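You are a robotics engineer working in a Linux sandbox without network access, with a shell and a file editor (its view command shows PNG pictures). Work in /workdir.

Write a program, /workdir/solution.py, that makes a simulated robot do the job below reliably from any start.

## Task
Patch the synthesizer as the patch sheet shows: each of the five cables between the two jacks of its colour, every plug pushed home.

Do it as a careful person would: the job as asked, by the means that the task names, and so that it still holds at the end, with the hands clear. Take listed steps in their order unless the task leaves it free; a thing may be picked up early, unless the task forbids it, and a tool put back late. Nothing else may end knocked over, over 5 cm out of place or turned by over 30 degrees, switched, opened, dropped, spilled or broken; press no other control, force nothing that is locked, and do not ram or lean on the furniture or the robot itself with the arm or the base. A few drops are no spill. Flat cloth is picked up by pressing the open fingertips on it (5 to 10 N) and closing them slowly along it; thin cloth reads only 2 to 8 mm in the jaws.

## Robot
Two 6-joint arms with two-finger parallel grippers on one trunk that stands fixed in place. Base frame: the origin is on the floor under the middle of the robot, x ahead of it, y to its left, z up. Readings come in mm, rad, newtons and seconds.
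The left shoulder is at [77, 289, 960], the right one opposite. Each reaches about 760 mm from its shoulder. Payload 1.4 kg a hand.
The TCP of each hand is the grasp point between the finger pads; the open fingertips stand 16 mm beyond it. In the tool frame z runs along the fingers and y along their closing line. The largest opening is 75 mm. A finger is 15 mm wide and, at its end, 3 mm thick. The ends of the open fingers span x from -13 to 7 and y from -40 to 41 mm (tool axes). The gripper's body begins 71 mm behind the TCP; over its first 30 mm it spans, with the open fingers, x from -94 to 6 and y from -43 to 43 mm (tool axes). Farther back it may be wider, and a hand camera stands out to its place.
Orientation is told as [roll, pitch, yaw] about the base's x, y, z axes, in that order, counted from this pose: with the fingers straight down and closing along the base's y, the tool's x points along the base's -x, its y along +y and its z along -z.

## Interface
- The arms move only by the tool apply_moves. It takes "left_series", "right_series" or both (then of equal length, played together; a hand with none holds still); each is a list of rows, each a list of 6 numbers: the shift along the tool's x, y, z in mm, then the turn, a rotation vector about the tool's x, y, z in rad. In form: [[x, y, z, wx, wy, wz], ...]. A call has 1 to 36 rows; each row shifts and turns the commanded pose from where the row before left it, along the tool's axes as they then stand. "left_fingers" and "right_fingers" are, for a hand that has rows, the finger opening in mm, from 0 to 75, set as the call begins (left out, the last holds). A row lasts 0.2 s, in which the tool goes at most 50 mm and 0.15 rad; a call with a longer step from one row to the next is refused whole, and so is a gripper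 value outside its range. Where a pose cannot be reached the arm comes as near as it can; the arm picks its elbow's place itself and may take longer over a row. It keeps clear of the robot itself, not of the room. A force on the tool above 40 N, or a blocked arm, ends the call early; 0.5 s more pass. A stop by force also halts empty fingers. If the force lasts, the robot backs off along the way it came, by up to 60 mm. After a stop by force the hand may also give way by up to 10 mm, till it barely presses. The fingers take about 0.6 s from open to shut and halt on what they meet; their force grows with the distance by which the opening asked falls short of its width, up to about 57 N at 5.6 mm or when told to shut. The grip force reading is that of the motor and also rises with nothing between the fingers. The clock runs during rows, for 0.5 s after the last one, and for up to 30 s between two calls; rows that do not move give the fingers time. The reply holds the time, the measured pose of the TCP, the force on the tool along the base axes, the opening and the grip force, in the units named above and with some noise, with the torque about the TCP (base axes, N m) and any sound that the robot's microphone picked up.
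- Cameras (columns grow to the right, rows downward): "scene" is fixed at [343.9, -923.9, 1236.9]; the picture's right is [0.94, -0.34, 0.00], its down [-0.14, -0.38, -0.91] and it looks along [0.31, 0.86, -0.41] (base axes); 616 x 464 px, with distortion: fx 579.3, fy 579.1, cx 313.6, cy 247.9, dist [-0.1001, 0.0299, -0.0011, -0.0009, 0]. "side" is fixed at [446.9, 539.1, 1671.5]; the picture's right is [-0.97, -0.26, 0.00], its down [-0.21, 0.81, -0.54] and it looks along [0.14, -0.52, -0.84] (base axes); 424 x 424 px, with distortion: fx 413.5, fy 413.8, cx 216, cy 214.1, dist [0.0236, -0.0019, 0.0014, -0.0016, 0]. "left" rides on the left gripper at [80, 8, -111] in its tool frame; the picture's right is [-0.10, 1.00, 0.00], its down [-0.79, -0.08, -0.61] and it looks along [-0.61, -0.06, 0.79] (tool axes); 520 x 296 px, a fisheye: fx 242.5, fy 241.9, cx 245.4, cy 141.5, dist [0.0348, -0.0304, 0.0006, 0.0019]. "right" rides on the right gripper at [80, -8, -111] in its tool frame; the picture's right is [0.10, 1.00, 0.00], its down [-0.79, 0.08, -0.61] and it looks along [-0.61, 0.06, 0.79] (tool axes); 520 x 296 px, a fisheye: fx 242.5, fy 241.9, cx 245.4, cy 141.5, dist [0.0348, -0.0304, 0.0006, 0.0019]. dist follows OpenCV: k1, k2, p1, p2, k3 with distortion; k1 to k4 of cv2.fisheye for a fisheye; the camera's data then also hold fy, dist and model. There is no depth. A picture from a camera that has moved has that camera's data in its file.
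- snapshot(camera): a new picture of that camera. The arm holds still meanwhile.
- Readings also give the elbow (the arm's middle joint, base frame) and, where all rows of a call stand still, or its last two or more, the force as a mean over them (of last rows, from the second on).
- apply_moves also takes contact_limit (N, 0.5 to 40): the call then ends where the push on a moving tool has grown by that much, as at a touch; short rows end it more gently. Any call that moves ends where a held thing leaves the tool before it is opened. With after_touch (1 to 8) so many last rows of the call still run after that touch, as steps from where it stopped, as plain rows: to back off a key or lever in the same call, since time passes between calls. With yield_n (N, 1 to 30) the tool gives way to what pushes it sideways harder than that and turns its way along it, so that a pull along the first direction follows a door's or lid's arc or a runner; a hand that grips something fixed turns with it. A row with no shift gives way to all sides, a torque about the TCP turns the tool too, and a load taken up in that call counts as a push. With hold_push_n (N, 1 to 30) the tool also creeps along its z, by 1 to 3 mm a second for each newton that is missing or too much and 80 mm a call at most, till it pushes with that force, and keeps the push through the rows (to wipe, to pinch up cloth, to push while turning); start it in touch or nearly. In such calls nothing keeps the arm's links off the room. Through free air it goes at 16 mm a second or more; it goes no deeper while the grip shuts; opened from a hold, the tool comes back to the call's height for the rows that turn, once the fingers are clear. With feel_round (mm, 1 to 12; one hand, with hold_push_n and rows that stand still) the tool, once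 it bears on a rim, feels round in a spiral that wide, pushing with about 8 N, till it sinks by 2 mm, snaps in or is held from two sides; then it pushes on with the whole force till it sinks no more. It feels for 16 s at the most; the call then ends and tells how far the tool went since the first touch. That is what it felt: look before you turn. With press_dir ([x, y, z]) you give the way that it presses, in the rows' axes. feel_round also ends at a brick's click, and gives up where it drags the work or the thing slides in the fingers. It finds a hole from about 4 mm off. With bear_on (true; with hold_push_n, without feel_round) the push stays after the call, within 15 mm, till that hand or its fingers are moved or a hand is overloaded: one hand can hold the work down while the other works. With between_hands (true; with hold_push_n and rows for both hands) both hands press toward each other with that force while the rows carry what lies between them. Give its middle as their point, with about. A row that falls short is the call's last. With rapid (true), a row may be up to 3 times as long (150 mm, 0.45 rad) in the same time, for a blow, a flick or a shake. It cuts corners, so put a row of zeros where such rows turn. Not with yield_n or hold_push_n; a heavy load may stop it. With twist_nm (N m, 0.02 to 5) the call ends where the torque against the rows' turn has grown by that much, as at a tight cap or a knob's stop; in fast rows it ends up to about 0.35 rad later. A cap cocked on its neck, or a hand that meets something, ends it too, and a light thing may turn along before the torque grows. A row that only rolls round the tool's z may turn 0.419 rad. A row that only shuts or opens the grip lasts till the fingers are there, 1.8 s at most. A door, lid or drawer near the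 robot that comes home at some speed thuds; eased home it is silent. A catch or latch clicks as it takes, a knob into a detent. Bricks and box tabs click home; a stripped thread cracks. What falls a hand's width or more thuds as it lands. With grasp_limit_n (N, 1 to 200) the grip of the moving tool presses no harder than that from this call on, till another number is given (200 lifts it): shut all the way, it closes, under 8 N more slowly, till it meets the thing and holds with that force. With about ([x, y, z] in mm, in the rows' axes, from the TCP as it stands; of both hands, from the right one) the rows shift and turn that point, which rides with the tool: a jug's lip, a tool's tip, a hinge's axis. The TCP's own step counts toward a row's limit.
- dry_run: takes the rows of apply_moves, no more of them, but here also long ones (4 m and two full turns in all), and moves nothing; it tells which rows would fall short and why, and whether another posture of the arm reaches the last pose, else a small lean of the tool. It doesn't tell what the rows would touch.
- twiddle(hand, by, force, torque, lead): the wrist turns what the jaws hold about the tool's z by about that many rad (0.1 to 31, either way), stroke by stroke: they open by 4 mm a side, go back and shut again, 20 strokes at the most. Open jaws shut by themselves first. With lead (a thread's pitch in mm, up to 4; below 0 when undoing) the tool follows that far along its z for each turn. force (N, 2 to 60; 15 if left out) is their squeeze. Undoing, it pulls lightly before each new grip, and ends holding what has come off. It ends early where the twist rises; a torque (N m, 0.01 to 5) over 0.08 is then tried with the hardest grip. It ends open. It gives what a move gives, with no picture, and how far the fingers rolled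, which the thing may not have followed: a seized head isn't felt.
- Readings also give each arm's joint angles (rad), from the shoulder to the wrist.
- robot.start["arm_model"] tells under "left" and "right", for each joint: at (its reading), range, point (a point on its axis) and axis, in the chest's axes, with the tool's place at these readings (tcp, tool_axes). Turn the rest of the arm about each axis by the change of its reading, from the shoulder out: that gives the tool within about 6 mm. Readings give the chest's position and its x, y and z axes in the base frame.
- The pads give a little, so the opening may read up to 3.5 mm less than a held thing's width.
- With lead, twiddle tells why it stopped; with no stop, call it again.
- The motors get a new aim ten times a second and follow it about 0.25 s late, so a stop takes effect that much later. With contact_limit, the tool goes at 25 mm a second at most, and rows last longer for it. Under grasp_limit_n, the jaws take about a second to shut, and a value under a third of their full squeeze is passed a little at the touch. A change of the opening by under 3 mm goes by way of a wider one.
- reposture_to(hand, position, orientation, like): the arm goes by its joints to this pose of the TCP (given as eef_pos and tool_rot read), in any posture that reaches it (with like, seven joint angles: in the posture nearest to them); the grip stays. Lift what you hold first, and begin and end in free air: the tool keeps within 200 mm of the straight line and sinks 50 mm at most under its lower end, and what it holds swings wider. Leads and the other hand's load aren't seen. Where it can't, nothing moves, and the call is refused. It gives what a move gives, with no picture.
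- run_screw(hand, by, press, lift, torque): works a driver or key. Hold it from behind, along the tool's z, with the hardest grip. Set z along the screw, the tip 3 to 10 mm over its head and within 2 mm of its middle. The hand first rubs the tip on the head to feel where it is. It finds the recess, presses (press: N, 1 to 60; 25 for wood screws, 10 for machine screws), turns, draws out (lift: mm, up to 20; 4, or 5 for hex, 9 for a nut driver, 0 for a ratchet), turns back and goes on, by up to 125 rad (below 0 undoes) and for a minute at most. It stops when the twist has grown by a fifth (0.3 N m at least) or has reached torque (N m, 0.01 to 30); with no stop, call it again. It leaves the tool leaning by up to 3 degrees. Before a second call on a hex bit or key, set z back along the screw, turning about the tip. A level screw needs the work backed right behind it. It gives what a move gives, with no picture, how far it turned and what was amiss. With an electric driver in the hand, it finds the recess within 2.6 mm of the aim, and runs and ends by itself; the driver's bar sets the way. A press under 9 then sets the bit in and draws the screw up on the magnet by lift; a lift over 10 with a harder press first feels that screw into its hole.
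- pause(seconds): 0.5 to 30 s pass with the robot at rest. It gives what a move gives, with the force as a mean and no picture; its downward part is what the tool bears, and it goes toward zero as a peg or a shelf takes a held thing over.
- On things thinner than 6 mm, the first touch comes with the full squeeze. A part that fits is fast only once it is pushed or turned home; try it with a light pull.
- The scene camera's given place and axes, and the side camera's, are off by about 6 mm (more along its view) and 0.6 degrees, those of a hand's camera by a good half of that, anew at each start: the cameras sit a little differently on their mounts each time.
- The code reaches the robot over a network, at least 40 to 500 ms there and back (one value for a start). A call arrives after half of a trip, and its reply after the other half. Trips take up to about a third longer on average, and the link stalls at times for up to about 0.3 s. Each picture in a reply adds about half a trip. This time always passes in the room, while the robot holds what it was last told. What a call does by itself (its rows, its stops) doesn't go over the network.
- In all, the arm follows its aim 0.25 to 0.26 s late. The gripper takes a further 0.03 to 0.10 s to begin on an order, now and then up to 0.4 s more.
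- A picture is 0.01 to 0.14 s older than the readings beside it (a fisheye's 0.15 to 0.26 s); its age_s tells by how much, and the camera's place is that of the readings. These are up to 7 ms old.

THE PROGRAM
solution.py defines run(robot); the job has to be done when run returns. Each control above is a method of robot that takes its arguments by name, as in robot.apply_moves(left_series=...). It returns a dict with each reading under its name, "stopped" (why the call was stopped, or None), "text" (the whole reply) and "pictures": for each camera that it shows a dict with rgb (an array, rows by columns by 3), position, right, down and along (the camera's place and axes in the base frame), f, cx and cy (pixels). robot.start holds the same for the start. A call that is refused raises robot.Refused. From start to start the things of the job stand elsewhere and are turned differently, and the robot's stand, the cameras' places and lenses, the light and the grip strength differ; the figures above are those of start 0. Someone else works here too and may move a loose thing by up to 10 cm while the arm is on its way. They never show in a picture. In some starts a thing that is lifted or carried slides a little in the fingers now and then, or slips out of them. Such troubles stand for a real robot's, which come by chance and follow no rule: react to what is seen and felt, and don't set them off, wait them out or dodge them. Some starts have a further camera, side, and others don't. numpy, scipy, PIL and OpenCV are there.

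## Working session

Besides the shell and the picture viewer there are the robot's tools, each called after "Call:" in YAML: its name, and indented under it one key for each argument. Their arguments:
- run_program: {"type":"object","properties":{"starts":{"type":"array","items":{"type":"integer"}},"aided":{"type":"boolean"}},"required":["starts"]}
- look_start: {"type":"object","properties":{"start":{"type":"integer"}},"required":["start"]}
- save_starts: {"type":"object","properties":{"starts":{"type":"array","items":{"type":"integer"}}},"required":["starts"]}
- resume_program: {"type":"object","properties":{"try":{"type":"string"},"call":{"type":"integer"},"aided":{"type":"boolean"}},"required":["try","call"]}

Start 0 reads:
t: 0.0
left_eef_pos: [317.6, 102.8, 980.7]
left_tool_rot: [-0.007, 0.0, -0.005]
left_ft_force: [-0.4, -0.2, 0.2]
left_ft_torque: [0.03, 0.04, -0.03]
left_gripper_width: 75.0
left_grip_force: 0.0
left_joint angles: [0.578, 0.337, 0.0, 1.426, 1.374, 1.566, 0.572]
left_elbow: [149.9, 240.9, 1209.1]
right_eef_pos: [263.1, -462.3, 980.4]
right_tool_rot: [-0.009, 0.0, -0.003]
right_ft_force: [0.4, -0.1, 0.6]
right_ft_torque: [-0.01, -0.04, 0.01]
right_gripper_width: 75.0
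right_grip_force: 0.1
right_joint angles: [-0.576, 0.084, 0.0, 1.737, 1.316, 1.578, -0.574]
right_elbow: [95.1, -323.1, 1223.0]
chest position: [-0.2, 0.1, 960.1]
chest axes: [[1.0, -0.0004, 0.0], [0.0004, 1.0, 0.0], [0.0, 0.0, 1.0]]
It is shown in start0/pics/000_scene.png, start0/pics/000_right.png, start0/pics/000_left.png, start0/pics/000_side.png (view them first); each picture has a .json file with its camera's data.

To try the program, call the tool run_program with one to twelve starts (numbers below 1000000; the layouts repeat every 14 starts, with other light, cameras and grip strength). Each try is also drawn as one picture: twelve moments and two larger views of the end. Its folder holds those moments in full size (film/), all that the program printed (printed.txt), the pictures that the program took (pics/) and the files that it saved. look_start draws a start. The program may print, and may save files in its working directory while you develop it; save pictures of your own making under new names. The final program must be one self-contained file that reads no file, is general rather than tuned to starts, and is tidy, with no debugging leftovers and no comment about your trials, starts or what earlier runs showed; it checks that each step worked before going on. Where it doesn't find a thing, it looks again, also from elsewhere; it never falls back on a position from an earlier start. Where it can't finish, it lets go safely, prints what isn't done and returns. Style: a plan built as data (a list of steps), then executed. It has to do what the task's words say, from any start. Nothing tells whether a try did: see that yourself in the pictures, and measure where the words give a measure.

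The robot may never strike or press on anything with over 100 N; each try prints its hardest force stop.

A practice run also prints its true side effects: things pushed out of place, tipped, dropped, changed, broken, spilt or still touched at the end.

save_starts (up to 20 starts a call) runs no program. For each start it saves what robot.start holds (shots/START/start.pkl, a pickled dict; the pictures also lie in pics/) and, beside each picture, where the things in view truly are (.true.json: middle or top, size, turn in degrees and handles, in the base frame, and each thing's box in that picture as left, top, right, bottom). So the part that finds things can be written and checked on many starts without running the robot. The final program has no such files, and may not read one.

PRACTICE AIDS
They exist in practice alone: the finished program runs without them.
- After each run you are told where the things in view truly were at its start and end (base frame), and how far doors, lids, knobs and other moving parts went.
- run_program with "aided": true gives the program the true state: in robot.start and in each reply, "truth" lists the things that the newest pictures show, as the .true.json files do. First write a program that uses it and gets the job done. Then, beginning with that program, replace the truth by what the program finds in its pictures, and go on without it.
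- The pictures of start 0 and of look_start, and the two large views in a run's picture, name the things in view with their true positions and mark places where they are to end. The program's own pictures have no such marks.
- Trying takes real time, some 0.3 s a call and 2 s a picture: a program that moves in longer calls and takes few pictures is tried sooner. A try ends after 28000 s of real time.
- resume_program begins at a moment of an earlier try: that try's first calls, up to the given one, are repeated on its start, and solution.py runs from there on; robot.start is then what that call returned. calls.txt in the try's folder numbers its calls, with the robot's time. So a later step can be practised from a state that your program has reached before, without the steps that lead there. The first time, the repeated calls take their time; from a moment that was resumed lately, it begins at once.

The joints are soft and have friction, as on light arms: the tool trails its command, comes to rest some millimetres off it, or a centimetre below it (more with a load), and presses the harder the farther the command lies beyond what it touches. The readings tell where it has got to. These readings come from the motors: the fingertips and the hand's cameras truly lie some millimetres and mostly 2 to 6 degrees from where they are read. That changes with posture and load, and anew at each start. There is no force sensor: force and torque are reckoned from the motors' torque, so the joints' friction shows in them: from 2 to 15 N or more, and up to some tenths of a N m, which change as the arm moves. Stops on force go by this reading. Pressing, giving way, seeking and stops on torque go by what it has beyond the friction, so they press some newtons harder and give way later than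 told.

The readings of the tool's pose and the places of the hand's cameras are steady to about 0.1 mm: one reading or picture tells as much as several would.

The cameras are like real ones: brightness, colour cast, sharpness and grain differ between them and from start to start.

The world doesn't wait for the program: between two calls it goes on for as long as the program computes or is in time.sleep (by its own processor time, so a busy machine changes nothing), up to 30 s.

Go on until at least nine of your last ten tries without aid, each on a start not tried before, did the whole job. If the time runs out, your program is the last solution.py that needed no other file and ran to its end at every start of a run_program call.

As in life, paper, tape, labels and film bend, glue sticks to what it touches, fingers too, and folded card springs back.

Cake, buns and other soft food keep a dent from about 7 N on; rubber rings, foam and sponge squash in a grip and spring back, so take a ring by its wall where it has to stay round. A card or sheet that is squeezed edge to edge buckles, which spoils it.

```bash
cd /workdir; ls -laR . | head -60; cat start0/pics/*.json; nproc; free -g; python3 -V; pip list 2>/dev/null
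```

```text
.:
total 16
drwxr-xr-x  4 agent agent 4096 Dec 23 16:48 .
drwxr-xr-x 22 root  root  4096 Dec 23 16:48 ..
drwxr-xr-x  2 agent agent 4096 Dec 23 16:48 pics
drwxr-xr-x  3 agent agent 4096 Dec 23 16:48 start0

./pics:
total 8
drwxr-xr-x 2 agent agent 4096 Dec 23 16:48 .
drwxr-xr-x 4 agent agent 4096 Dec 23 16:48 ..

./start0:
total 12
drwxr-xr-x 3 agent agent 4096 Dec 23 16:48 .
drwxr-xr-x 4 agent agent 4096 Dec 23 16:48 ..
drwxr-xr-x 2 agent agent 4096 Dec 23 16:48 pics

./start0/pics:
total 1248
drwxr-xr-x 2 agent agent   4096 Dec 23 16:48 .
drwxr-xr-x 3 agent agent   4096 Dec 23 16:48 ..
-rw-r--r-- 1 agent agent    272 Jan  1  1970 000_left.json
-rw-r--r-- 1 agent agent 222757 Jan  1  1970 000_left.png
-rw-r--r-- 1 agent agent    271 Jan  1  1970 000_right.json
-rw-r--r-- 1 agent agent 257198 Jan  1  1970 000_right.png
-rw-r--r-- 1 agent agent    277 Jan  1  1970 000_scene.json
-rw-r--r-- 1 agent agent 470474 Jan  1  1970 000_scene.png
-rw-r--r-- 1 agent agent    276 Jan  1  1970 000_side.json
-rw-r--r-- 1 agent agent 294928 Jan  1  1970 000_side.png
{"position": [237.4, 112.5, 1091.4], "right": [0.1019, 0.9947, -0.006], "down": [0.7864, -0.0768, 0.613], "along": [0.6093, -0.0672, -0.7901], "f": 242.5, "cx": 245.4, "cy": 141.5, "fy": 241.9, "dist": [0.0348, -0.0304, 0.0006, 0.0019], "model": "fisheye", "age_s": 0.218}{"position": [182.8, -469.0, 1091.6], "right": [-0.0949, 0.9955, -0.009], "down": [0.7868, 0.0806, 0.612], "along": [0.6099, 0.051, -0.7909], "f": 242.5, "cx": 245.4, "cy": 141.5, "fy": 241.9, "dist": [0.0348, -0.0304, 0.0006, 0.0019], "model": "fisheye", "age_s": 0.164}{"position": [343.9, -923.9, 1236.9], "right": [0.9409, -0.3388, 0.0], "down": [-0.1376, -0.3821, -0.9138], "along": [0.3096, 0.8598, -0.4061], "f": 579.3, "cx": 313.6, "cy": 247.9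, "fy": 579.1, "dist": [-0.1001, 0.0299, -0.0011, -0.0009, 0], "model": "radial", "age_s": 0.033}{"position": [446.9, 539.1, 1671.5], "right": [-0.9669, -0.2553, 0.0], "down": [-0.2145, 0.8123, -0.5423], "along": [0.1385, -0.5243, -0.8402], "f": 413.5, "cx": 216.0, "cy": 214.1, "fy": 413.8, "dist": [0.0236, -0.0019, 0.0014, -0.0016, 0], "model": "radial", "age_s": 0.047}2
               total        used        free      shared  buff/cache   available
Mem:               3           0           3           0           0           3
Swap:              0           0           0
Python 3.13.15
```

View /workdir/start0/pics/000_scene.png

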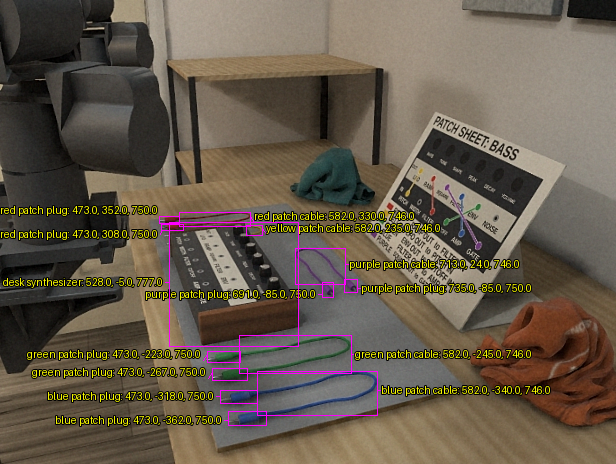

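View /workdir/start0/pics/000_side.png

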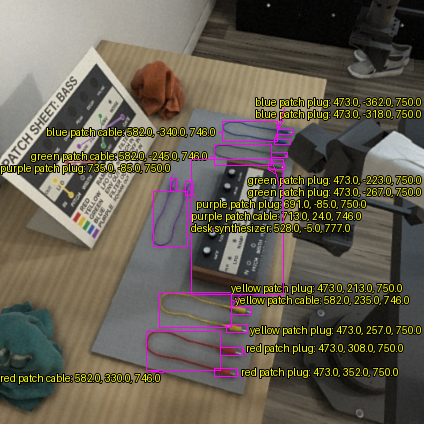

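View /workdir/start0/pics/000_left.png

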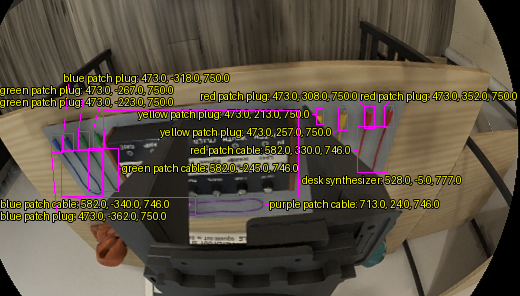

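View /workdir/start0/pics/000_right.png

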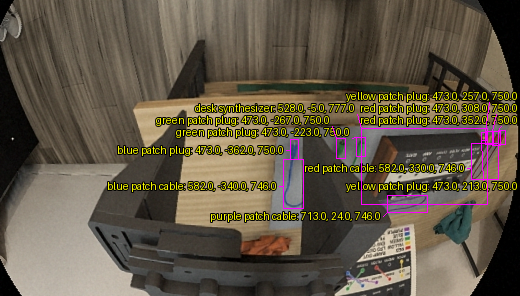

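Call:
save_starts:
  starts: [0,1,2,3,4,5,6,7,8,9,10,11,12,13]

```text
shots/0: start.pkl, pics/000_scene.true.json, pics/000_right.true.json, pics/000_left.true.json, pics/000_side.true.json
shots/1: start.pkl, pics/000_scene.true.json, pics/000_right.true.json, pics/000_left.true.json, pics/000_side.true.json
shots/2: start.pkl, pics/000_scene.true.json, pics/000_right.true.json, pics/000_left.true.json, pics/000_side.true.json
shots/3: start.pkl, pics/000_scene.true.json, pics/000_right.true.json, pics/000_left.true.json, pics/000_side.true.json
shots/4: start.pkl, pics/000_scene.true.json, pics/000_right.true.json, pics/000_left.true.json, pics/000_side.true.json
shots/5: start.pkl, pics/000_scene.true.json, pics/000_right.true.json, pics/000_left.true.json, pics/000_side.true.json
shots/6: start.pkl, pics/000_scene.true.json, pics/000_right.true.json, pics/000_left.true.json, pics/000_side.true.json
shots/7: start.pkl, pics/000_scene.true.json, pics/000_right.true.json, pics/000_left.true.json, pics/000_side.true.json
shots/8: start.pkl, pics/000_scene.true.json, pics/000_right.true.json, pics/000_left.true.json, pics/000_side.true.json
shots/9: start.pkl, pics/000_scene.true.json, pics/000_right.true.json, pics/000_left.true.json, pics/000_side.true.json
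shots/10: start.pkl, pics/000_scene.true.json, pics/000_right.true.json, pics/000_left.true.json, pics/000_side.true.json
shots/11: start.pkl, pics/000_scene.true.json, pics/000_right.true.json, pics/000_left.true.json, pics/000_side.true.json
shots/12: start.pkl, pics/000_scene.true.json, pics/000_right.true.json, pics/000_left.true.json, pics/000_side.true.json
shots/13: start.pkl, pics/000_scene.true.json, pics/000_right.true.json, pics/000_left.true.json, pics/000_side.true.json
```

```bash
cd /workdir; ls -R shots/0; cat shots/0/pics/000_scene.true.json; echo; python3 -c "
import pickle
d=pickle.load(open('shots/0/start.pkl','rb'))
for k,v in d.items():
    if k=='pictures':
        for c,p in v.items(): print(c,{a:(b if a!='rgb' else b.shape) for a,b in p.items()})
    else: print(k,':',v)
"; python3 -c "import cv2,scipy,numpy,PIL;print(cv2.__version__,scipy.__version__,numpy.__version__,PIL.__version__)"; python3 -c "import matplotlib"; python3 -c "import torch"; which gcc g++; fc-list | head
```

```text
shots/0:
pics
start.pkl

shots/0/pics:
000_left.json
000_left.png
000_left.true.json
000_right.json
000_right.png
000_right.true.json
000_scene.json
000_scene.png
000_scene.true.json
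000_side.json
000_side.png
000_side.true.json
{"time_s": 0.0, "things": [{"name": "red patch cable", "centre": [582.0, 330.0, 746.0], "corners": [[495.0, 308.0, 750.0], [652.0, 314.0, 746.0], [651.0, 345.0, 746.0], [495.0, 352.0, 750.0]], "top_z": 750.0, "box": [179, 212, 250, 226]}, {"name": "red patch plug", "centre": [473.0, 352.0, 750.0], "size": [12.0, 12.0, 48.0], "yaw": -90.0, "tilt": 90, "foot_top_z": [744.0, 756.0], "box": [159, 216, 179, 223]}, {"name": "red patch plug", "centre": [473.0, 308.0, 750.0], "size": [12.0, 12.0, 48.0], "yaw": -90.0, "tilt": 90, "foot_top_z": [744.0, 756.0], "box": [161, 224, 183, 230]}, {"name": "yellow patch cable", "centre": [582.0, 235.0, 746.0], "corners": [[495.0, 213.0, 750.0], [654.0, 222.0, 746.0], [653.0, 252.0, 746.0], [495.0, 257.0, 750.0]], "top_z": 750.0, "box": [246, 225, 262, 235]}, {"name": "yellow patch plug", "centre": [473.0, 257.0, 750.0], "size": [12.0, 12.0, 48.0], "yaw": -90.0, "tilt": 90, "foot_top_z": [744.0, 756.0]}, {"name": "yellow patch plug", "centre": [473.0, 213.0, 750.0], "size": [12.0, 12.0, 48.0], "yaw": -90.0, "tilt": 90, "foot_top_z": [744.0, 756.0]}, {"name": "green patch cable", "centre": [582.0, -245.0, 746.0], "corners": [[495.0, -267.0, 750.0], [655.0, -258.0, 746.0], [653.0, -227.0, 746.0], [495.0, -223.0, 750.0]], "top_z": 750.0, "box": [239, 335, 351, 373]}, {"name": "green patch plug", "centre": [473.0, -223.0, 750.0], "size": [12.0, 12.0, 48.0], "yaw": -90.0, "tilt": 90, "foot_top_z": [744.0, 756.0], "box": [207, 351, 240, 362]}, {"name": "green patch plug", "centre": [473.0, -267.0, 750.0], "size": [12.0, 12.0, 48.0], "yaw": -90.0, "tilt": 90, "foot_top_z": [744.0, 756.0], "box": [212, 368, 247, 380]}, {"name": "blue patch cable", "centre": [582.0, -340.0, 746.0], "corners": [[495.0, -362.0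, 750.0], [650.0, -355.0, 746.0], [656.0, -327.0, 746.0], [495.0, -318.0, 750.0]], "top_z": 750.0, "box": [257, 371, 377, 415]}, {"name": "blue patch plug", "centre": [473.0, -318.0, 750.0], "size": [12.0, 12.0, 48.0], "yaw": -90.0, "tilt": 90, "foot_top_z": [744.0, 756.0], "box": [220, 390, 257, 403]}, {"name": "blue patch plug", "centre": [473.0, -362.0, 750.0], "size": [12.0, 12.0, 48.0], "yaw": -90.0, "tilt": 90, "foot_top_z": [744.0, 756.0], "box": [228, 411, 266, 425]}, {"name": "purple patch cable", "centre": [713.0, 24.0, 746.0], "corners": [[691.0, -63.0, 750.0], [735.0, -63.0, 750.0], [726.0, 96.0, 746.0], [696.0, 94.0, 746.0]], "top_z": 750.0, "box": [295, 248, 345, 284]}, {"name": "purple patch plug", "centre": [691.0, -85.0, 750.0], "size": [12.0, 12.0, 48.0], "yaw": 0.0, "tilt": 90, "foot_top_z": [744.0, 756.0], "box": [322, 282, 333, 297]}, {"name": "purple patch plug", "centre": [735.0, -85.0, 750.0], "size": [12.0, 12.0, 48.0], "yaw": 0.0, "tilt": 90, "foot_top_z": [744.0, 756.0], "box": [344, 279, 357, 292]}, {"name": "desk synthesizer", "centre": [528.0, -5.0, 777.0], "size": [344.0, 154.0, 66.0], "yaw": -90.0, "tilt": 0, "foot_top_z": [744.0, 810.0], "box": [169, 222, 298, 346]}]}
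stopped : None
text : t: 0.0
left_eef_pos: [317.6, 102.8, 980.7]
left_tool_rot: [-0.007, 0.0, -0.005]
left_ft_force: [-0.4, -0.2, 0.2]
left_ft_torque: [0.03, 0.04, -0.03]
left_gripper_width: 75.0
left_grip_force: 0.0
left_joint angles: [0.578, 0.337, 0.0, 1.426, 1.374, 1.566, 0.572]
left_elbow: [149.9, 240.9, 1209.1]
right_eef_pos: [263.1, -462.3, 980.4]
right_tool_rot: [-0.009, 0.0, -0.003]
right_ft_force: [0.4, -0.1, 0.6]
right_ft_torque: [-0.01, -0.04, 0.01]
right_gripper_width: 75.0
right_grip_force: 0.1
right_joint angles: [-0.576, 0.084, 0.0, 1.737, 1.316, 1.578, -0.574]
right_elbow: [95.1, -323.1, 1223.0]
chest position: [-0.2, 0.1, 960.1]
chest axes: [[1.0, -0.0004, 0.0], [0.0004, 1.0, 0.0], [0.0, 0.0, 1.0]]
t : 0.0
left_eef_pos : [317.6, 102.8, 980.7]
left_tool_rot : [-0.007, 0.0, -0.005]
left_ft_force : [-0.4, -0.2, 0.2]
left_ft_torque : [0.03, 0.04, -0.03]
left_gripper_width : 75.0
left_grip_force : 0.0
left_joint angles : [0.578, 0.337, 0.0, 1.426, 1.374, 1.566, 0.572]
left_elbow : [149.9, 240.9, 1209.1]
right_eef_pos : [263.1, -462.3, 980.4]
right_tool_rot : [-0.009, 0.0, -0.003]
right_ft_force : [0.4, -0.1, 0.6]
right_ft_torque : [-0.01, -0.04, 0.01]
right_gripper_width : 75.0
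right_grip_force : 0.1
right_joint angles : [-0.576, 0.084, 0.0, 1.737, 1.316, 1.578, -0.574]
right_elbow : [95.1, -323.1, 1223.0]
chest position : [-0.2, 0.1, 960.1]
chest axes : [[1.0, -0.0004, 0.0], [0.0004, 1.0, 0.0], [0.0, 0.0, 1.0]]
scene {'position': array([ 343.9, -923.9, 1236.9]), 'right': array([ 0.9409, -0.3388,  0.    ]), 'down': array([-0.1376, -0.3821, -0.9138]), 'along': array([ 0.3096,  0.8598, -0.4061]), 'f': 579.3, 'cx': 313.6, 'cy': 247.9, 'fy': 579.1, 'dist': array([-0.1001,  0.0299, -0.0011, -0.0009,  0.    ]), 'model': 'radial', 'age_s': 0.033, 'rgb': (464, 616, 3)}
right {'position': array([ 182.8, -469. , 1091.6]), 'right': array([-0.0949,  0.9955, -0.009 ]), 'down': array([0.7868, 0.0806, 0.612 ]), 'along': array([ 0.6099,  0.051 , -0.7909]), 'f': 242.5, 'cx': 245.4, 'cy': 141.5, 'fy': 241.9, 'dist': array([ 0.0348, -0.0304,  0.0006,  0.0019]), 'model': 'fisheye', 'age_s': 0.164, 'rgb': (296, 520, 3)}
left {'position': array([ 237.4,  112.5, 1091.4]), 'right': array([ 0.1019,  0.9947, -0.006 ]), 'down': array([ 0.7864, -0.0768,  0.613 ]), 'along': array([ 0.6093, -0.0672, -0.7901]), 'f': 242.5, 'cx': 245.4, 'cy': 141.5, 'fy': 241.9, 'dist': array([ 0.0348, -0.0304,  0.0006,  0.0019]), 'model': 'fisheye', 'age_s': 0.218, 'rgb': (296, 520, 3)}
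side {'position': array([ 446.9,  539.1, 1671.5]), 'right': array([-0.9669, -0.2553,  0.    ]), 'down': array([-0.2145,  0.8123, -0.5423]), 'along': array([ 0.1385, -0.5243, -0.8402]), 'f': 413.5, 'cx': 216.0, 'cy': 214.1, 'fy': 413.8, 'dist': array([ 0.0236, -0.0019,  0.0014, -0.0016,  0.    ]), 'model': 'radial', 'age_s': 0.047, 'rgb': (424, 424, 3)}
arm_model : {'left': {'at': [0.57701, 0.33772, 0.0, 1.42576, 1.37427, 1.56539, 0.57264], 'range': [[-2.58309, 3.01942], [-1.53589, 2.05949], [0.0, 0.0], [0.03491, 3.05433], [-1.53589, 1.53589], [0.03491, 3.10669], [-2.05949, 2.05949]], 'point': [[60.0, 300.0, -40.9], [76.7, 289.1, 0.0], [76.7, 289.1, 0.0], [150.1, 241.4, 249.1], [361.2, 103.9, 261.0], [394.6, 82.2, 187.2], [361.5, 103.6, 151.7]], 'axis': [[0.0, 0.0, -1.0], [0.5455, 0.8381, 0.0], [0.0, 0.0, 0.0], [0.5455, 0.8381, 0.0], [0.5455, 0.8381, 0.0], [0.8381, -0.5455, 0.0037], [-0.0002, 0.0065, 1.0]], 'slides': [False, False, False, False, False, False, False], 'tcp': [317.5, 102.9, 20.7], 'tool_axes': [[-1.0, 0.0044, -0.0003], [0.0044, 1.0, -0.0065], [0.0002, -0.0065, -1.0]]}, 'right': {'at': [-0.57596, 0.0836, 0.0, 1.7366, 1.31563, 1.57848, -0.57352], 'range': [[-2.58309, 3.01942], [-1.53589, 2.05949], [0.0, 0.0], [0.03491, 3.05433], [-1.53589, 1.53589], [0.03491, 3.10669], [-2.05949, 2.05949]], 'point': [[60.0, -300.0, -40.9], [76.8, -310.9, 0.0], [76.8, -310.9, 0.0], [95.3, -322.9, 263.1], [306.8, -460.3, 260.7], [340.3, -482.0, 186.9], [307.2, -460.9, 151.4]], 'axis': [[0.0, 0.0, 1.0], [0.5447, 0.8387, 0.0], [0.0, 0.0, 0.0], [0.5447, 0.8387, 0.0], [0.5447, 0.8387, 0.0], [-0.8386, 0.5447, -0.0056], [0.0005, -0.0095, -1.0]], 'slides': [False, False, False, False, False, False, False], 'tcp': [263.2, -462.0, 20.4], 'tool_axes': [[-1.0, 0.0024, -0.0005], [0.0024, 1.0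, -0.0095], [0.0005, -0.0095, -1.0]]}}
4.12.0 1.16.1 2.3.5 12.3.0Traceback (most recent call last):
  File "<string>", line 1, in <module>
    import matplotlib
ModuleNotFoundError: No module named 'matplotlib'
Traceback (most recent call last):
  File "<string>", line 1, in <module>
    import torch
ModuleNotFoundError: No module named 'torch'
which: no gcc in (/usr/local/sbin:/usr/local/bin:/usr/sbin:/usr/bin:/sbin:/bin)
which: no g++ in (/usr/local/sbin:/usr/local/bin:/usr/sbin:/usr/bin:/sbin:/bin)
bash: fc-list: command not found
```

```bash
cd /workdir; mkdir -p dev; cat > dev/mont.py <<'E'
import cv2,sys,numpy as np
def mont(files,cols,scale=1.0,out='dev/m.png'):
    ims=[cv2.imread(f) if isinstance(f,str) else f for f in files]
    ims=[cv2.resize(i,None,fx=scale,fy=scale,interpolation=cv2.INTER_CUBIC if scale>1 else cv2.INTER_AREA) for i in ims]
    h=max(i.shape[0] for i in ims);w=max(i.shape[1] for i in ims)
    rows=(len(ims)+cols-1)//cols
    M=np.zeros((rows*h,cols*w,3),np.uint8)
    for k,i in enumerate(ims):
        M[k//cols*h:k//cols*h+i.shape[0],k%cols*w:k%cols*w+i.shape[1]]=i
    cv2.imwrite(out,M)
if __name__=='__main__':
    mont(sys.argv[4:],int(sys.argv[1]),float(sys.argv[2]),sys.argv[3])
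E
python3 dev/mont.py 3 1 dev/m1.png shots/{0,1,2,3,4,5}/pics/000_scene.png
python3 dev/mont.py 3 1 dev/m2.png shots/{6,7,8,9,10,11,12,13}/pics/000_scene.png
python3 dev/mont.py 1 3 dev/m3.png shots/0/pics/000_scene.png
python3 - <<'E'
import json,pickle,numpy as np
for s in range(14):
    d=pickle.load(open(f'shots/{s}/start.pkl','rb'))
    T={}
    for c in ['scene','side','left','right']:
        for t in json.load(open(f'shots/{s}/pics/000_{c}.true.json'))['things']:
            T[(t['name'],tuple(t['centre']))]=t
    print(s,d['chest position'],d['left_eef_pos'],d['right_eef_pos'],d['scene']['position'],d['side']['position'] if 'side' in d else None)
    for k,t in sorted(T.items()):
        if 'cable' not in k[0]: print('    ',k,t.get('size'),t.get('yaw'),t.get('tilt'))
E
```

```text
Traceback (most recent call last):
  File "<stdin>", line 8, in <module>
KeyError: 'scene'
```

View /workdir/dev/m1.png

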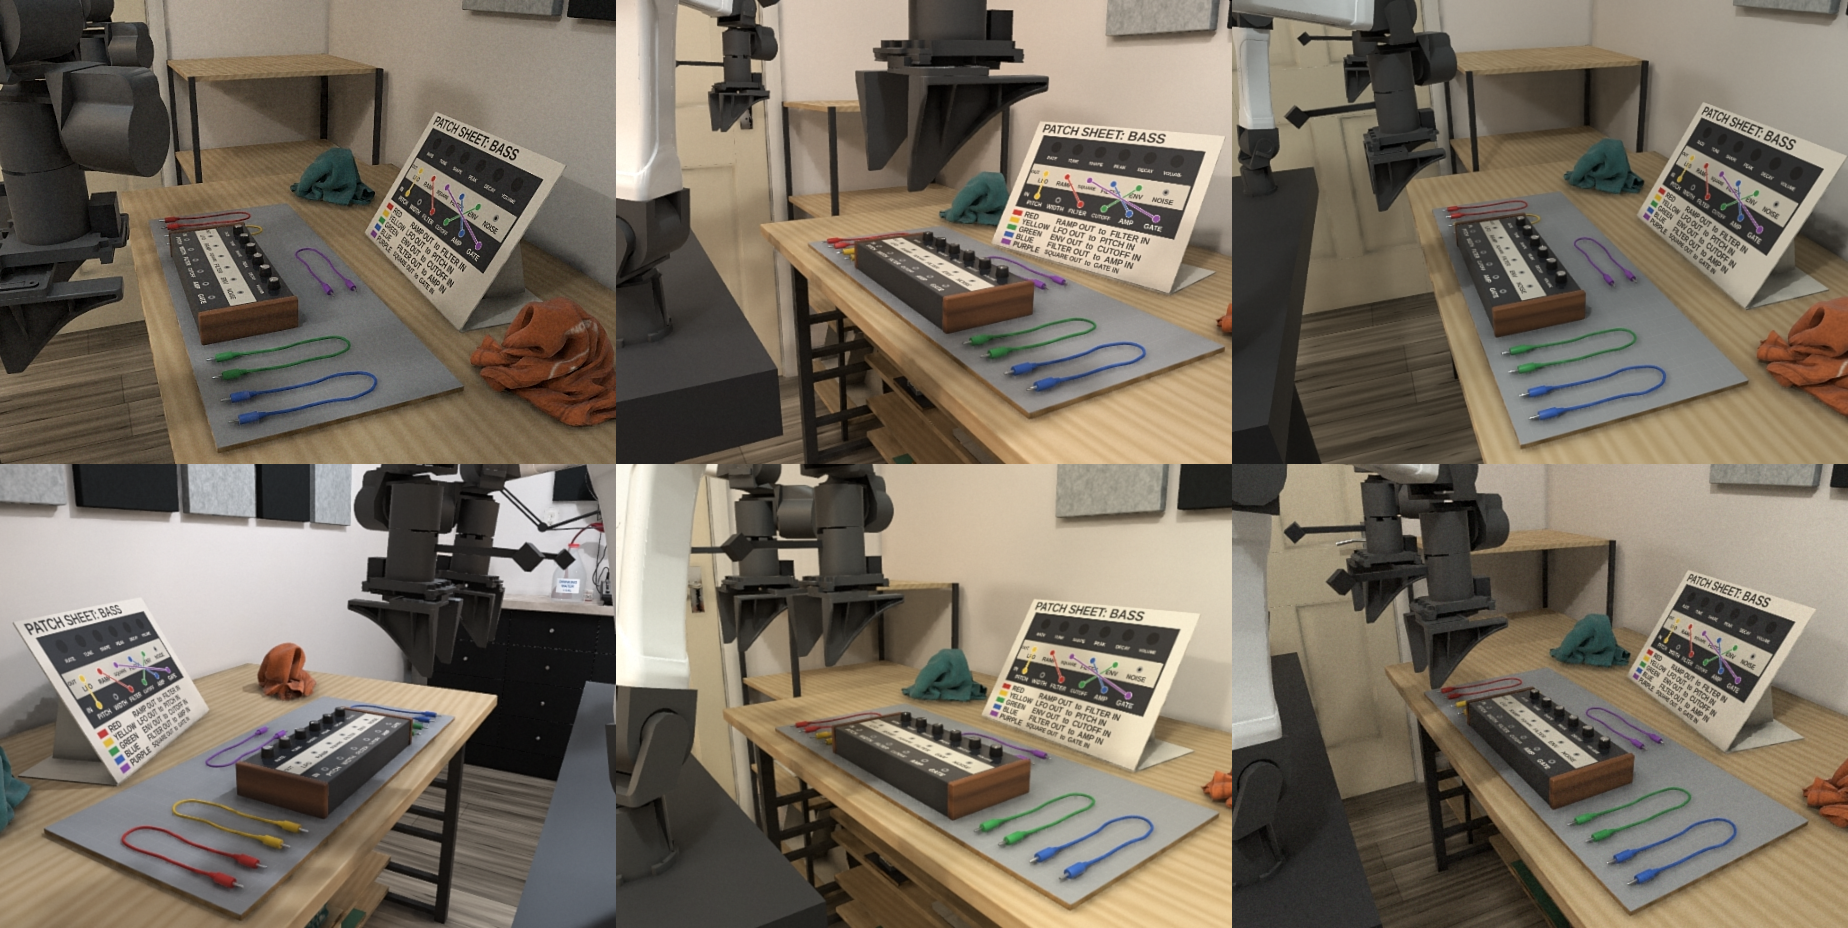

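View /workdir/dev/m3.png

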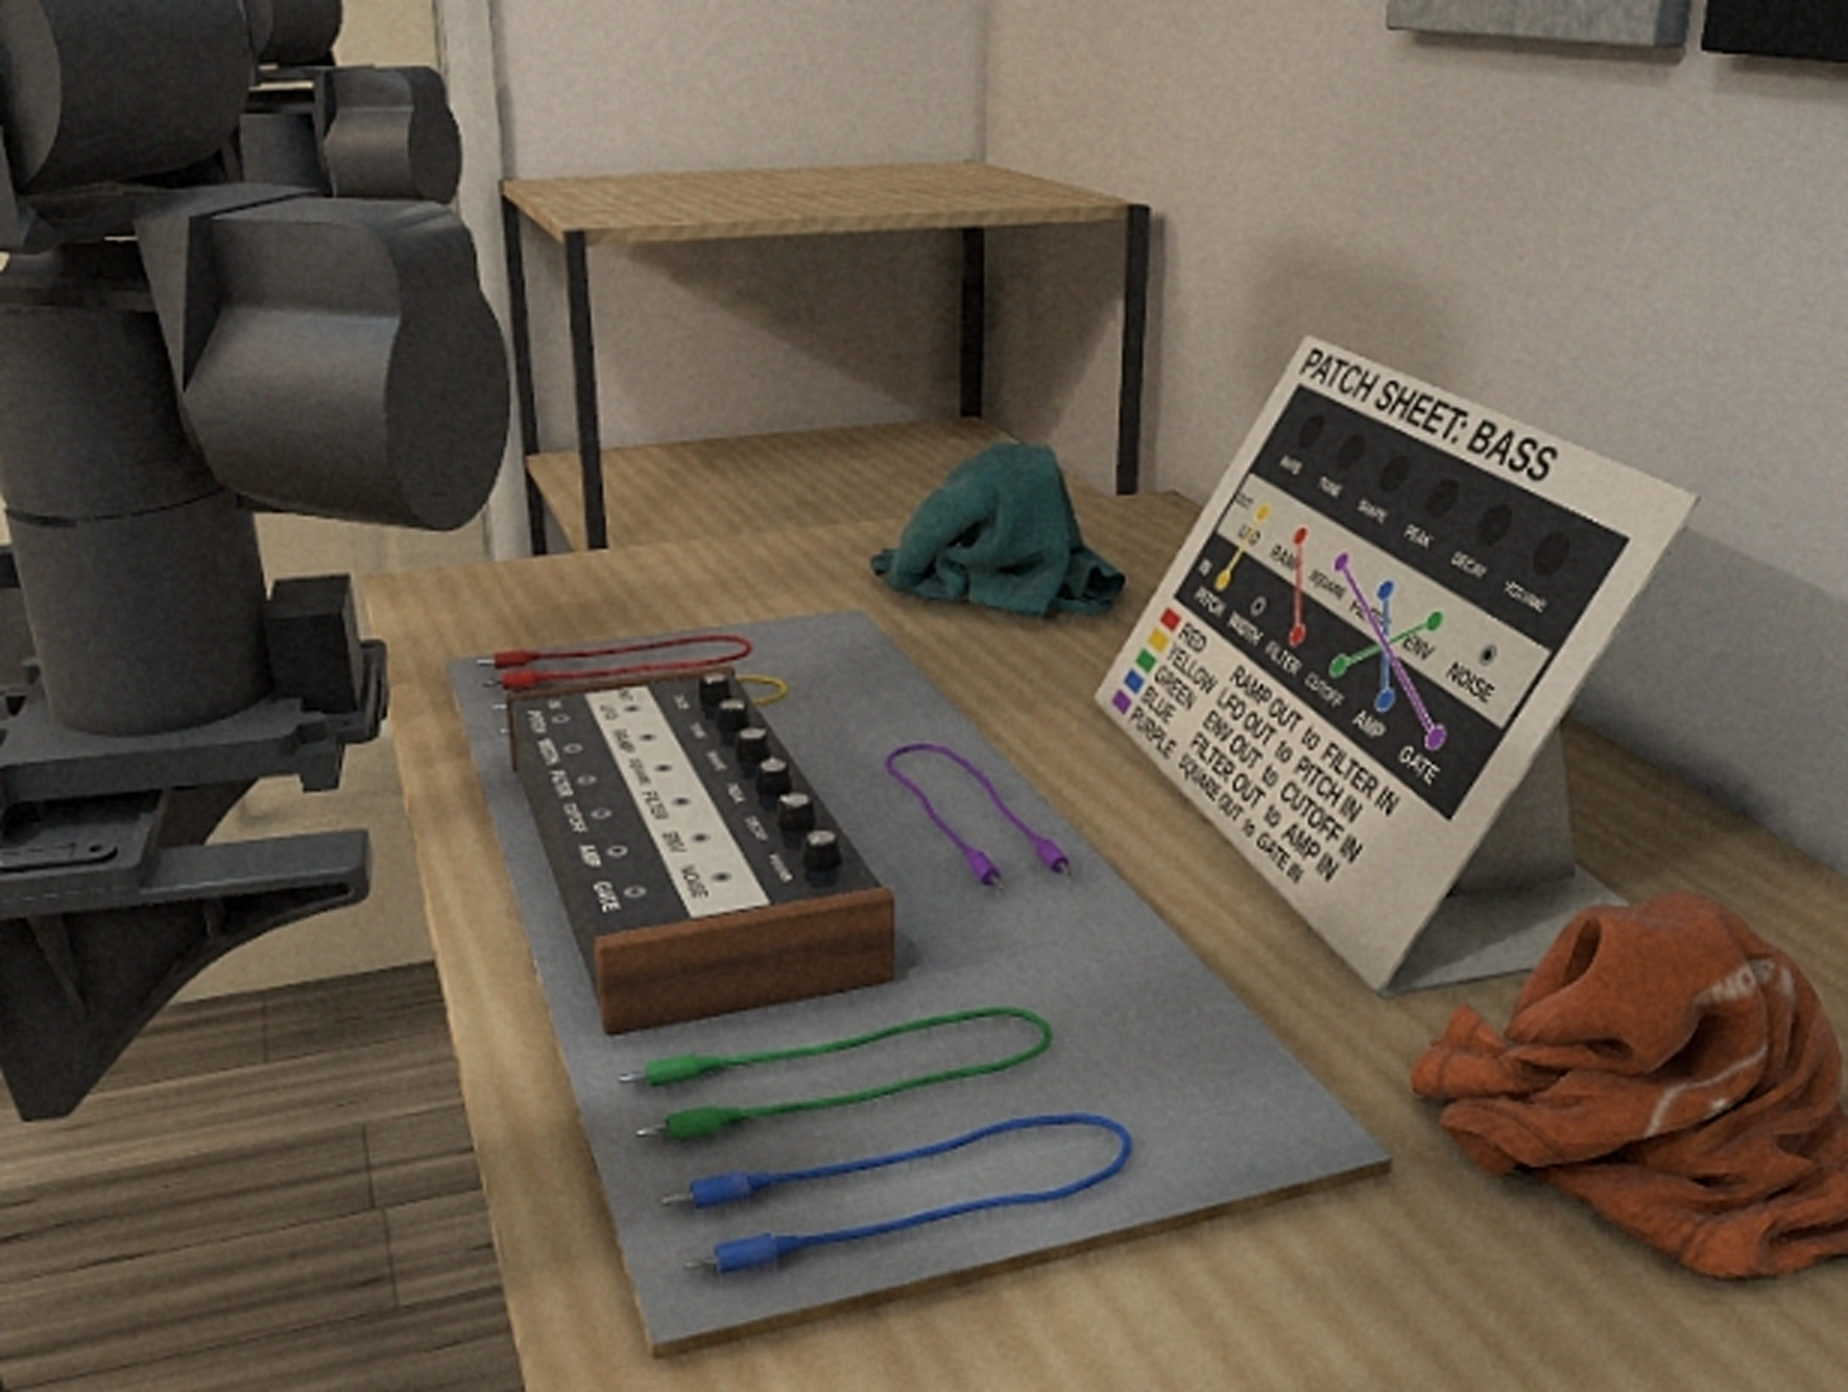

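```bash
cd /workdir; python3 - <<'E'
import json,pickle,numpy as np
for s in range(14):
    d=pickle.load(open(f'shots/{s}/start.pkl','rb'))
    T={}
    for c in ['scene','side','left','right']:
        for t in json.load(open(f'shots/{s}/pics/000_{c}.true.json'))['things']:
            T[(t['name'],tuple(t['centre']))]=t
    print(s,d['chest position'],d['left_eef_pos'],d['right_eef_pos'],d['scene']['position'] if 'scene' in d else [k for k in d if isinstance(d[k],dict)],d['side']['position'] if 'side' in d else None)
    print('    ','; '.join(f"{k[0].split()[0]} {[int(x) for x in k[1]]} {t.get('yaw')}" for k,t in sorted(T.items()) if 'cable' not in k[0]))
E
```

```text
0 [-0.2, 0.1, 960.1] [317.6, 102.8, 980.7] [263.1, -462.3, 980.4] ['pictures', 'arm_model'] None
     blue [473, -362, 750] -90.0; blue [473, -318, 750] -90.0; desk [528, -5, 777] -90.0; green [473, -267, 750] -90.0; green [473, -223, 750] -90.0; purple [691, -85, 750] 0.0; purple [735, -85, 750] 0.0; red [473, 308, 750] -90.0; red [473, 352, 750] -90.0; yellow [473, 213, 750] -90.0; yellow [473, 257, 750] -90.0
1 [-0.1, 0.0, 960.0] [272.1, 445.9, 999.4] [248.5, -478.1, 1030.6] ['pictures', 'arm_model'] None
     blue [470, -407, 750] -90.0; blue [470, -363, 750] -90.0; green [470, -312, 750] -90.0; green [470, -268, 750] -90.0; purple [688, -130, 750] 0.0; purple [732, -130, 750] 0.0; red [470, 263, 750] -90.0; red [470, 307, 750] -90.0; yellow [470, 168, 750] -90.0; yellow [470, 212, 750] -90.0
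2 [0.2, -0.2, 960.0] [272.7, 445.4, 1023.8] [307.7, -132.9, 980.8] ['pictures', 'arm_model'] None
     blue [470, -407, 750] -90.0; blue [470, -363, 750] -90.0; desk [525, -50, 777] -90.0; green [470, -312, 750] -90.0; green [470, -268, 750] -90.0; purple [688, -130, 750] 0.0; purple [732, -130, 750] 0.0; red [470, 263, 750] -90.0; red [470, 307, 750] -90.0; yellow [470, 168, 750] -90.0; yellow [470, 212, 750] -90.0
3 [0.1, 0.1, 960.0] [316.5, 104.3, 980.8] [304.4, -135.0, 981.0] ['pictures', 'arm_model'] None
     blue [466, -400, 750] -90.0; blue [466, -356, 750] -90.0; desk [522, -44, 777] -90.0; green [466, -305, 750] -90.0; green [466, -261, 750] -90.0; purple [685, -125, 750] 0.0; purple [729, -125, 750] 0.0; red [469, 270, 750] -90.0; red [469, 314, 750] -90.0; yellow [469, 175, 750] -90.0; yellow [469, 219, 750] -90.0
4 [0.1, -0.2, 960.1] [266.1, 61.2, 980.9] [309.9, -124.6, 980.8] ['pictures', 'arm_model'] None
     blue [473, -406, 750] -89.0; blue [473, -362, 750] -89.0; desk [523, -48, 777] -89.0; green [471, -267, 750] -89.0; green [472, -311, 750] -89.0; purple [687, -126, 750] 1.0; purple [731, -125, 750] 1.0; red [464, 264, 750] -89.0; red [464, 308, 750] -89.0; yellow [465, 169, 750] -89.0; yellow [465, 213, 750] -89.0
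5 [0.0, -0.0, 959.9] [264.2, 72.5, 1018.4] [296.2, -155.8, 980.8] ['pictures', 'arm_model'] None
     blue [476, -362, 750] -89.0; blue [477, -406, 750] -89.0; desk [524, -48, 777] -89.0; green [474, -267, 750] -89.0; green [475, -311, 750] -89.0; purple [689, -125, 750] 1.0; purple [733, -124, 750] 1.0; red [462, 308, 750] -89.0; red [463, 264, 750] -89.0; yellow [464, 213, 750] -89.0; yellow [465, 169, 750] -89.0
6 [0.1, 0.1, 960.0] [264.0, 74.8, 980.4] [297.7, -150.8, 980.4] ['pictures', 'arm_model'] None
     blue [481, -401, 750] -89.0; blue [482, -445, 750] -89.0; desk [530, -87, 777] -89.0; green [479, -306, 750] -89.0; green [480, -350, 750] -89.0; purple [695, -164, 750] 1.0; purple [739, -163, 750] 1.0; red [469, 269, 750] -89.0; red [470, 225, 750] -89.0; yellow [470, 174, 750] -89.0; yellow [471, 130, 750] -89.0
7 [0.0, 0.0, 959.9] [271.4, 445.2, 978.6] [297.8, -150.2, 980.9] ['pictures', 'arm_model'] None
     blue [470, -407, 750] -90.0; blue [470, -363, 750] -90.0; desk [525, -50, 777] -90.0; green [470, -312, 750] -90.0; green [470, -268, 750] -90.0; purple [688, -130, 750] 0.0; purple [732, -130, 750] 0.0; red [470, 263, 750] -90.0; red [470, 307, 750] -90.0; yellow [470, 168, 750] -90.0; yellow [470, 212, 750] -90.0
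8 [-0.2, 0.0, 959.9] [246.3, 482.0, 980.0] [319.0, -103.3, 980.6] ['pictures', 'arm_model'] None
     blue [177, -119, 750] -134.0; blue [208, -88, 750] -134.0; desk [465, 99, 777] -134.0; green [244, -51, 750] -134.0; green [274, -20, 750] -134.0; purple [527, -72, 750] -44.0; purple [558, -103, 750] -44.0; red [644, 361, 750] -134.0; red [675, 393, 750] -134.0; yellow [578, 293, 750] -134.0; yellow [608, 325, 750] -134.0
9 [0.0, -0.0, 960.0] [259.6, 83.1, 1026.0] [307.5, -127.0, 981.2] ['pictures', 'arm_model'] None
     blue [478, -405, 750] -89.0; blue [478, -361, 750] -89.0; desk [528, -48, 777] -89.0; green [476, -266, 750] -89.0; green [477, -310, 750] -89.0; purple [692, -125, 750] 1.0; purple [736, -125, 750] 1.0; red [468, 309, 750] -89.0; red [469, 265, 750] -89.0; yellow [469, 213, 750] -89.0; yellow [470, 170, 750] -89.0
10 [-0.1, -0.2, 960.0] [295.3, 155.8, 1028.7] [273.6, -441.2, 977.2] ['pictures', 'arm_model'] None
     blue [491, -260, 750] -87.0; blue [493, -304, 750] -87.0; desk [528, 56, 777] -87.0; green [485, -165, 750] -87.0; green [488, -209, 750] -87.0; purple [695, -14, 750] 3.0; purple [739, -12, 750] 3.0; red [452, 409, 750] -87.0; red [455, 365, 750] -87.0; yellow [458, 314, 750] -87.0; yellow [460, 270, 750] -87.0
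11 [0.1, -0.0, 960.1] [292.8, 409.9, 1007.2] [346.5, -280.7, 980.6] ['pictures', 'arm_model'] None
     blue [470, -507, 750] -90.0; blue [470, -463, 750] -90.0; desk [525, -150, 777] -90.0; green [470, -412, 750] -90.0; green [470, -368, 750] -90.0; purple [688, -230, 750] 0.0; purple [732, -230, 750] 0.0; red [470, 163, 750] -90.0; red [470, 207, 750] -90.0; yellow [470, 68, 750] -90.0; yellow [470, 112, 750] -90.0
12 [-0.1, 0.0, 959.9] [263.4, 69.9, 980.6] [248.0, -476.2, 1011.5] ['pictures', 'arm_model'] None
     blue [650, -353, 750] -45.0; blue [681, -384, 750] -45.0; desk [468, -93, 777] -45.0; green [583, -286, 750] -45.0; green [614, -317, 750] -45.0; purple [639, -34, 750] 45.0; purple [671, -3, 750] 45.0; red [176, 121, 750] -45.0; red [207, 90, 750] -45.0; yellow [244, 54, 750] -45.0; yellow [275, 23, 750] -45.0
13 [0.2, -0.1, 959.9] [271.7, 444.7, 977.4] [309.1, -126.2, 980.6] ['pictures', 'arm_model'] None
     blue [470, -407, 750] -90.0; blue [470, -363, 750] -90.0; desk [525, -50, 777] -90.0; green [470, -312, 750] -90.0; green [470, -268, 750] -90.0; purple [688, -130, 750] 0.0; purple [732, -130, 750] 0.0; red [470, 263, 750] -90.0; red [470, 307, 750] -90.0; yellow [470, 168, 750] -90.0; yellow [470, 212, 750] -90.0
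```

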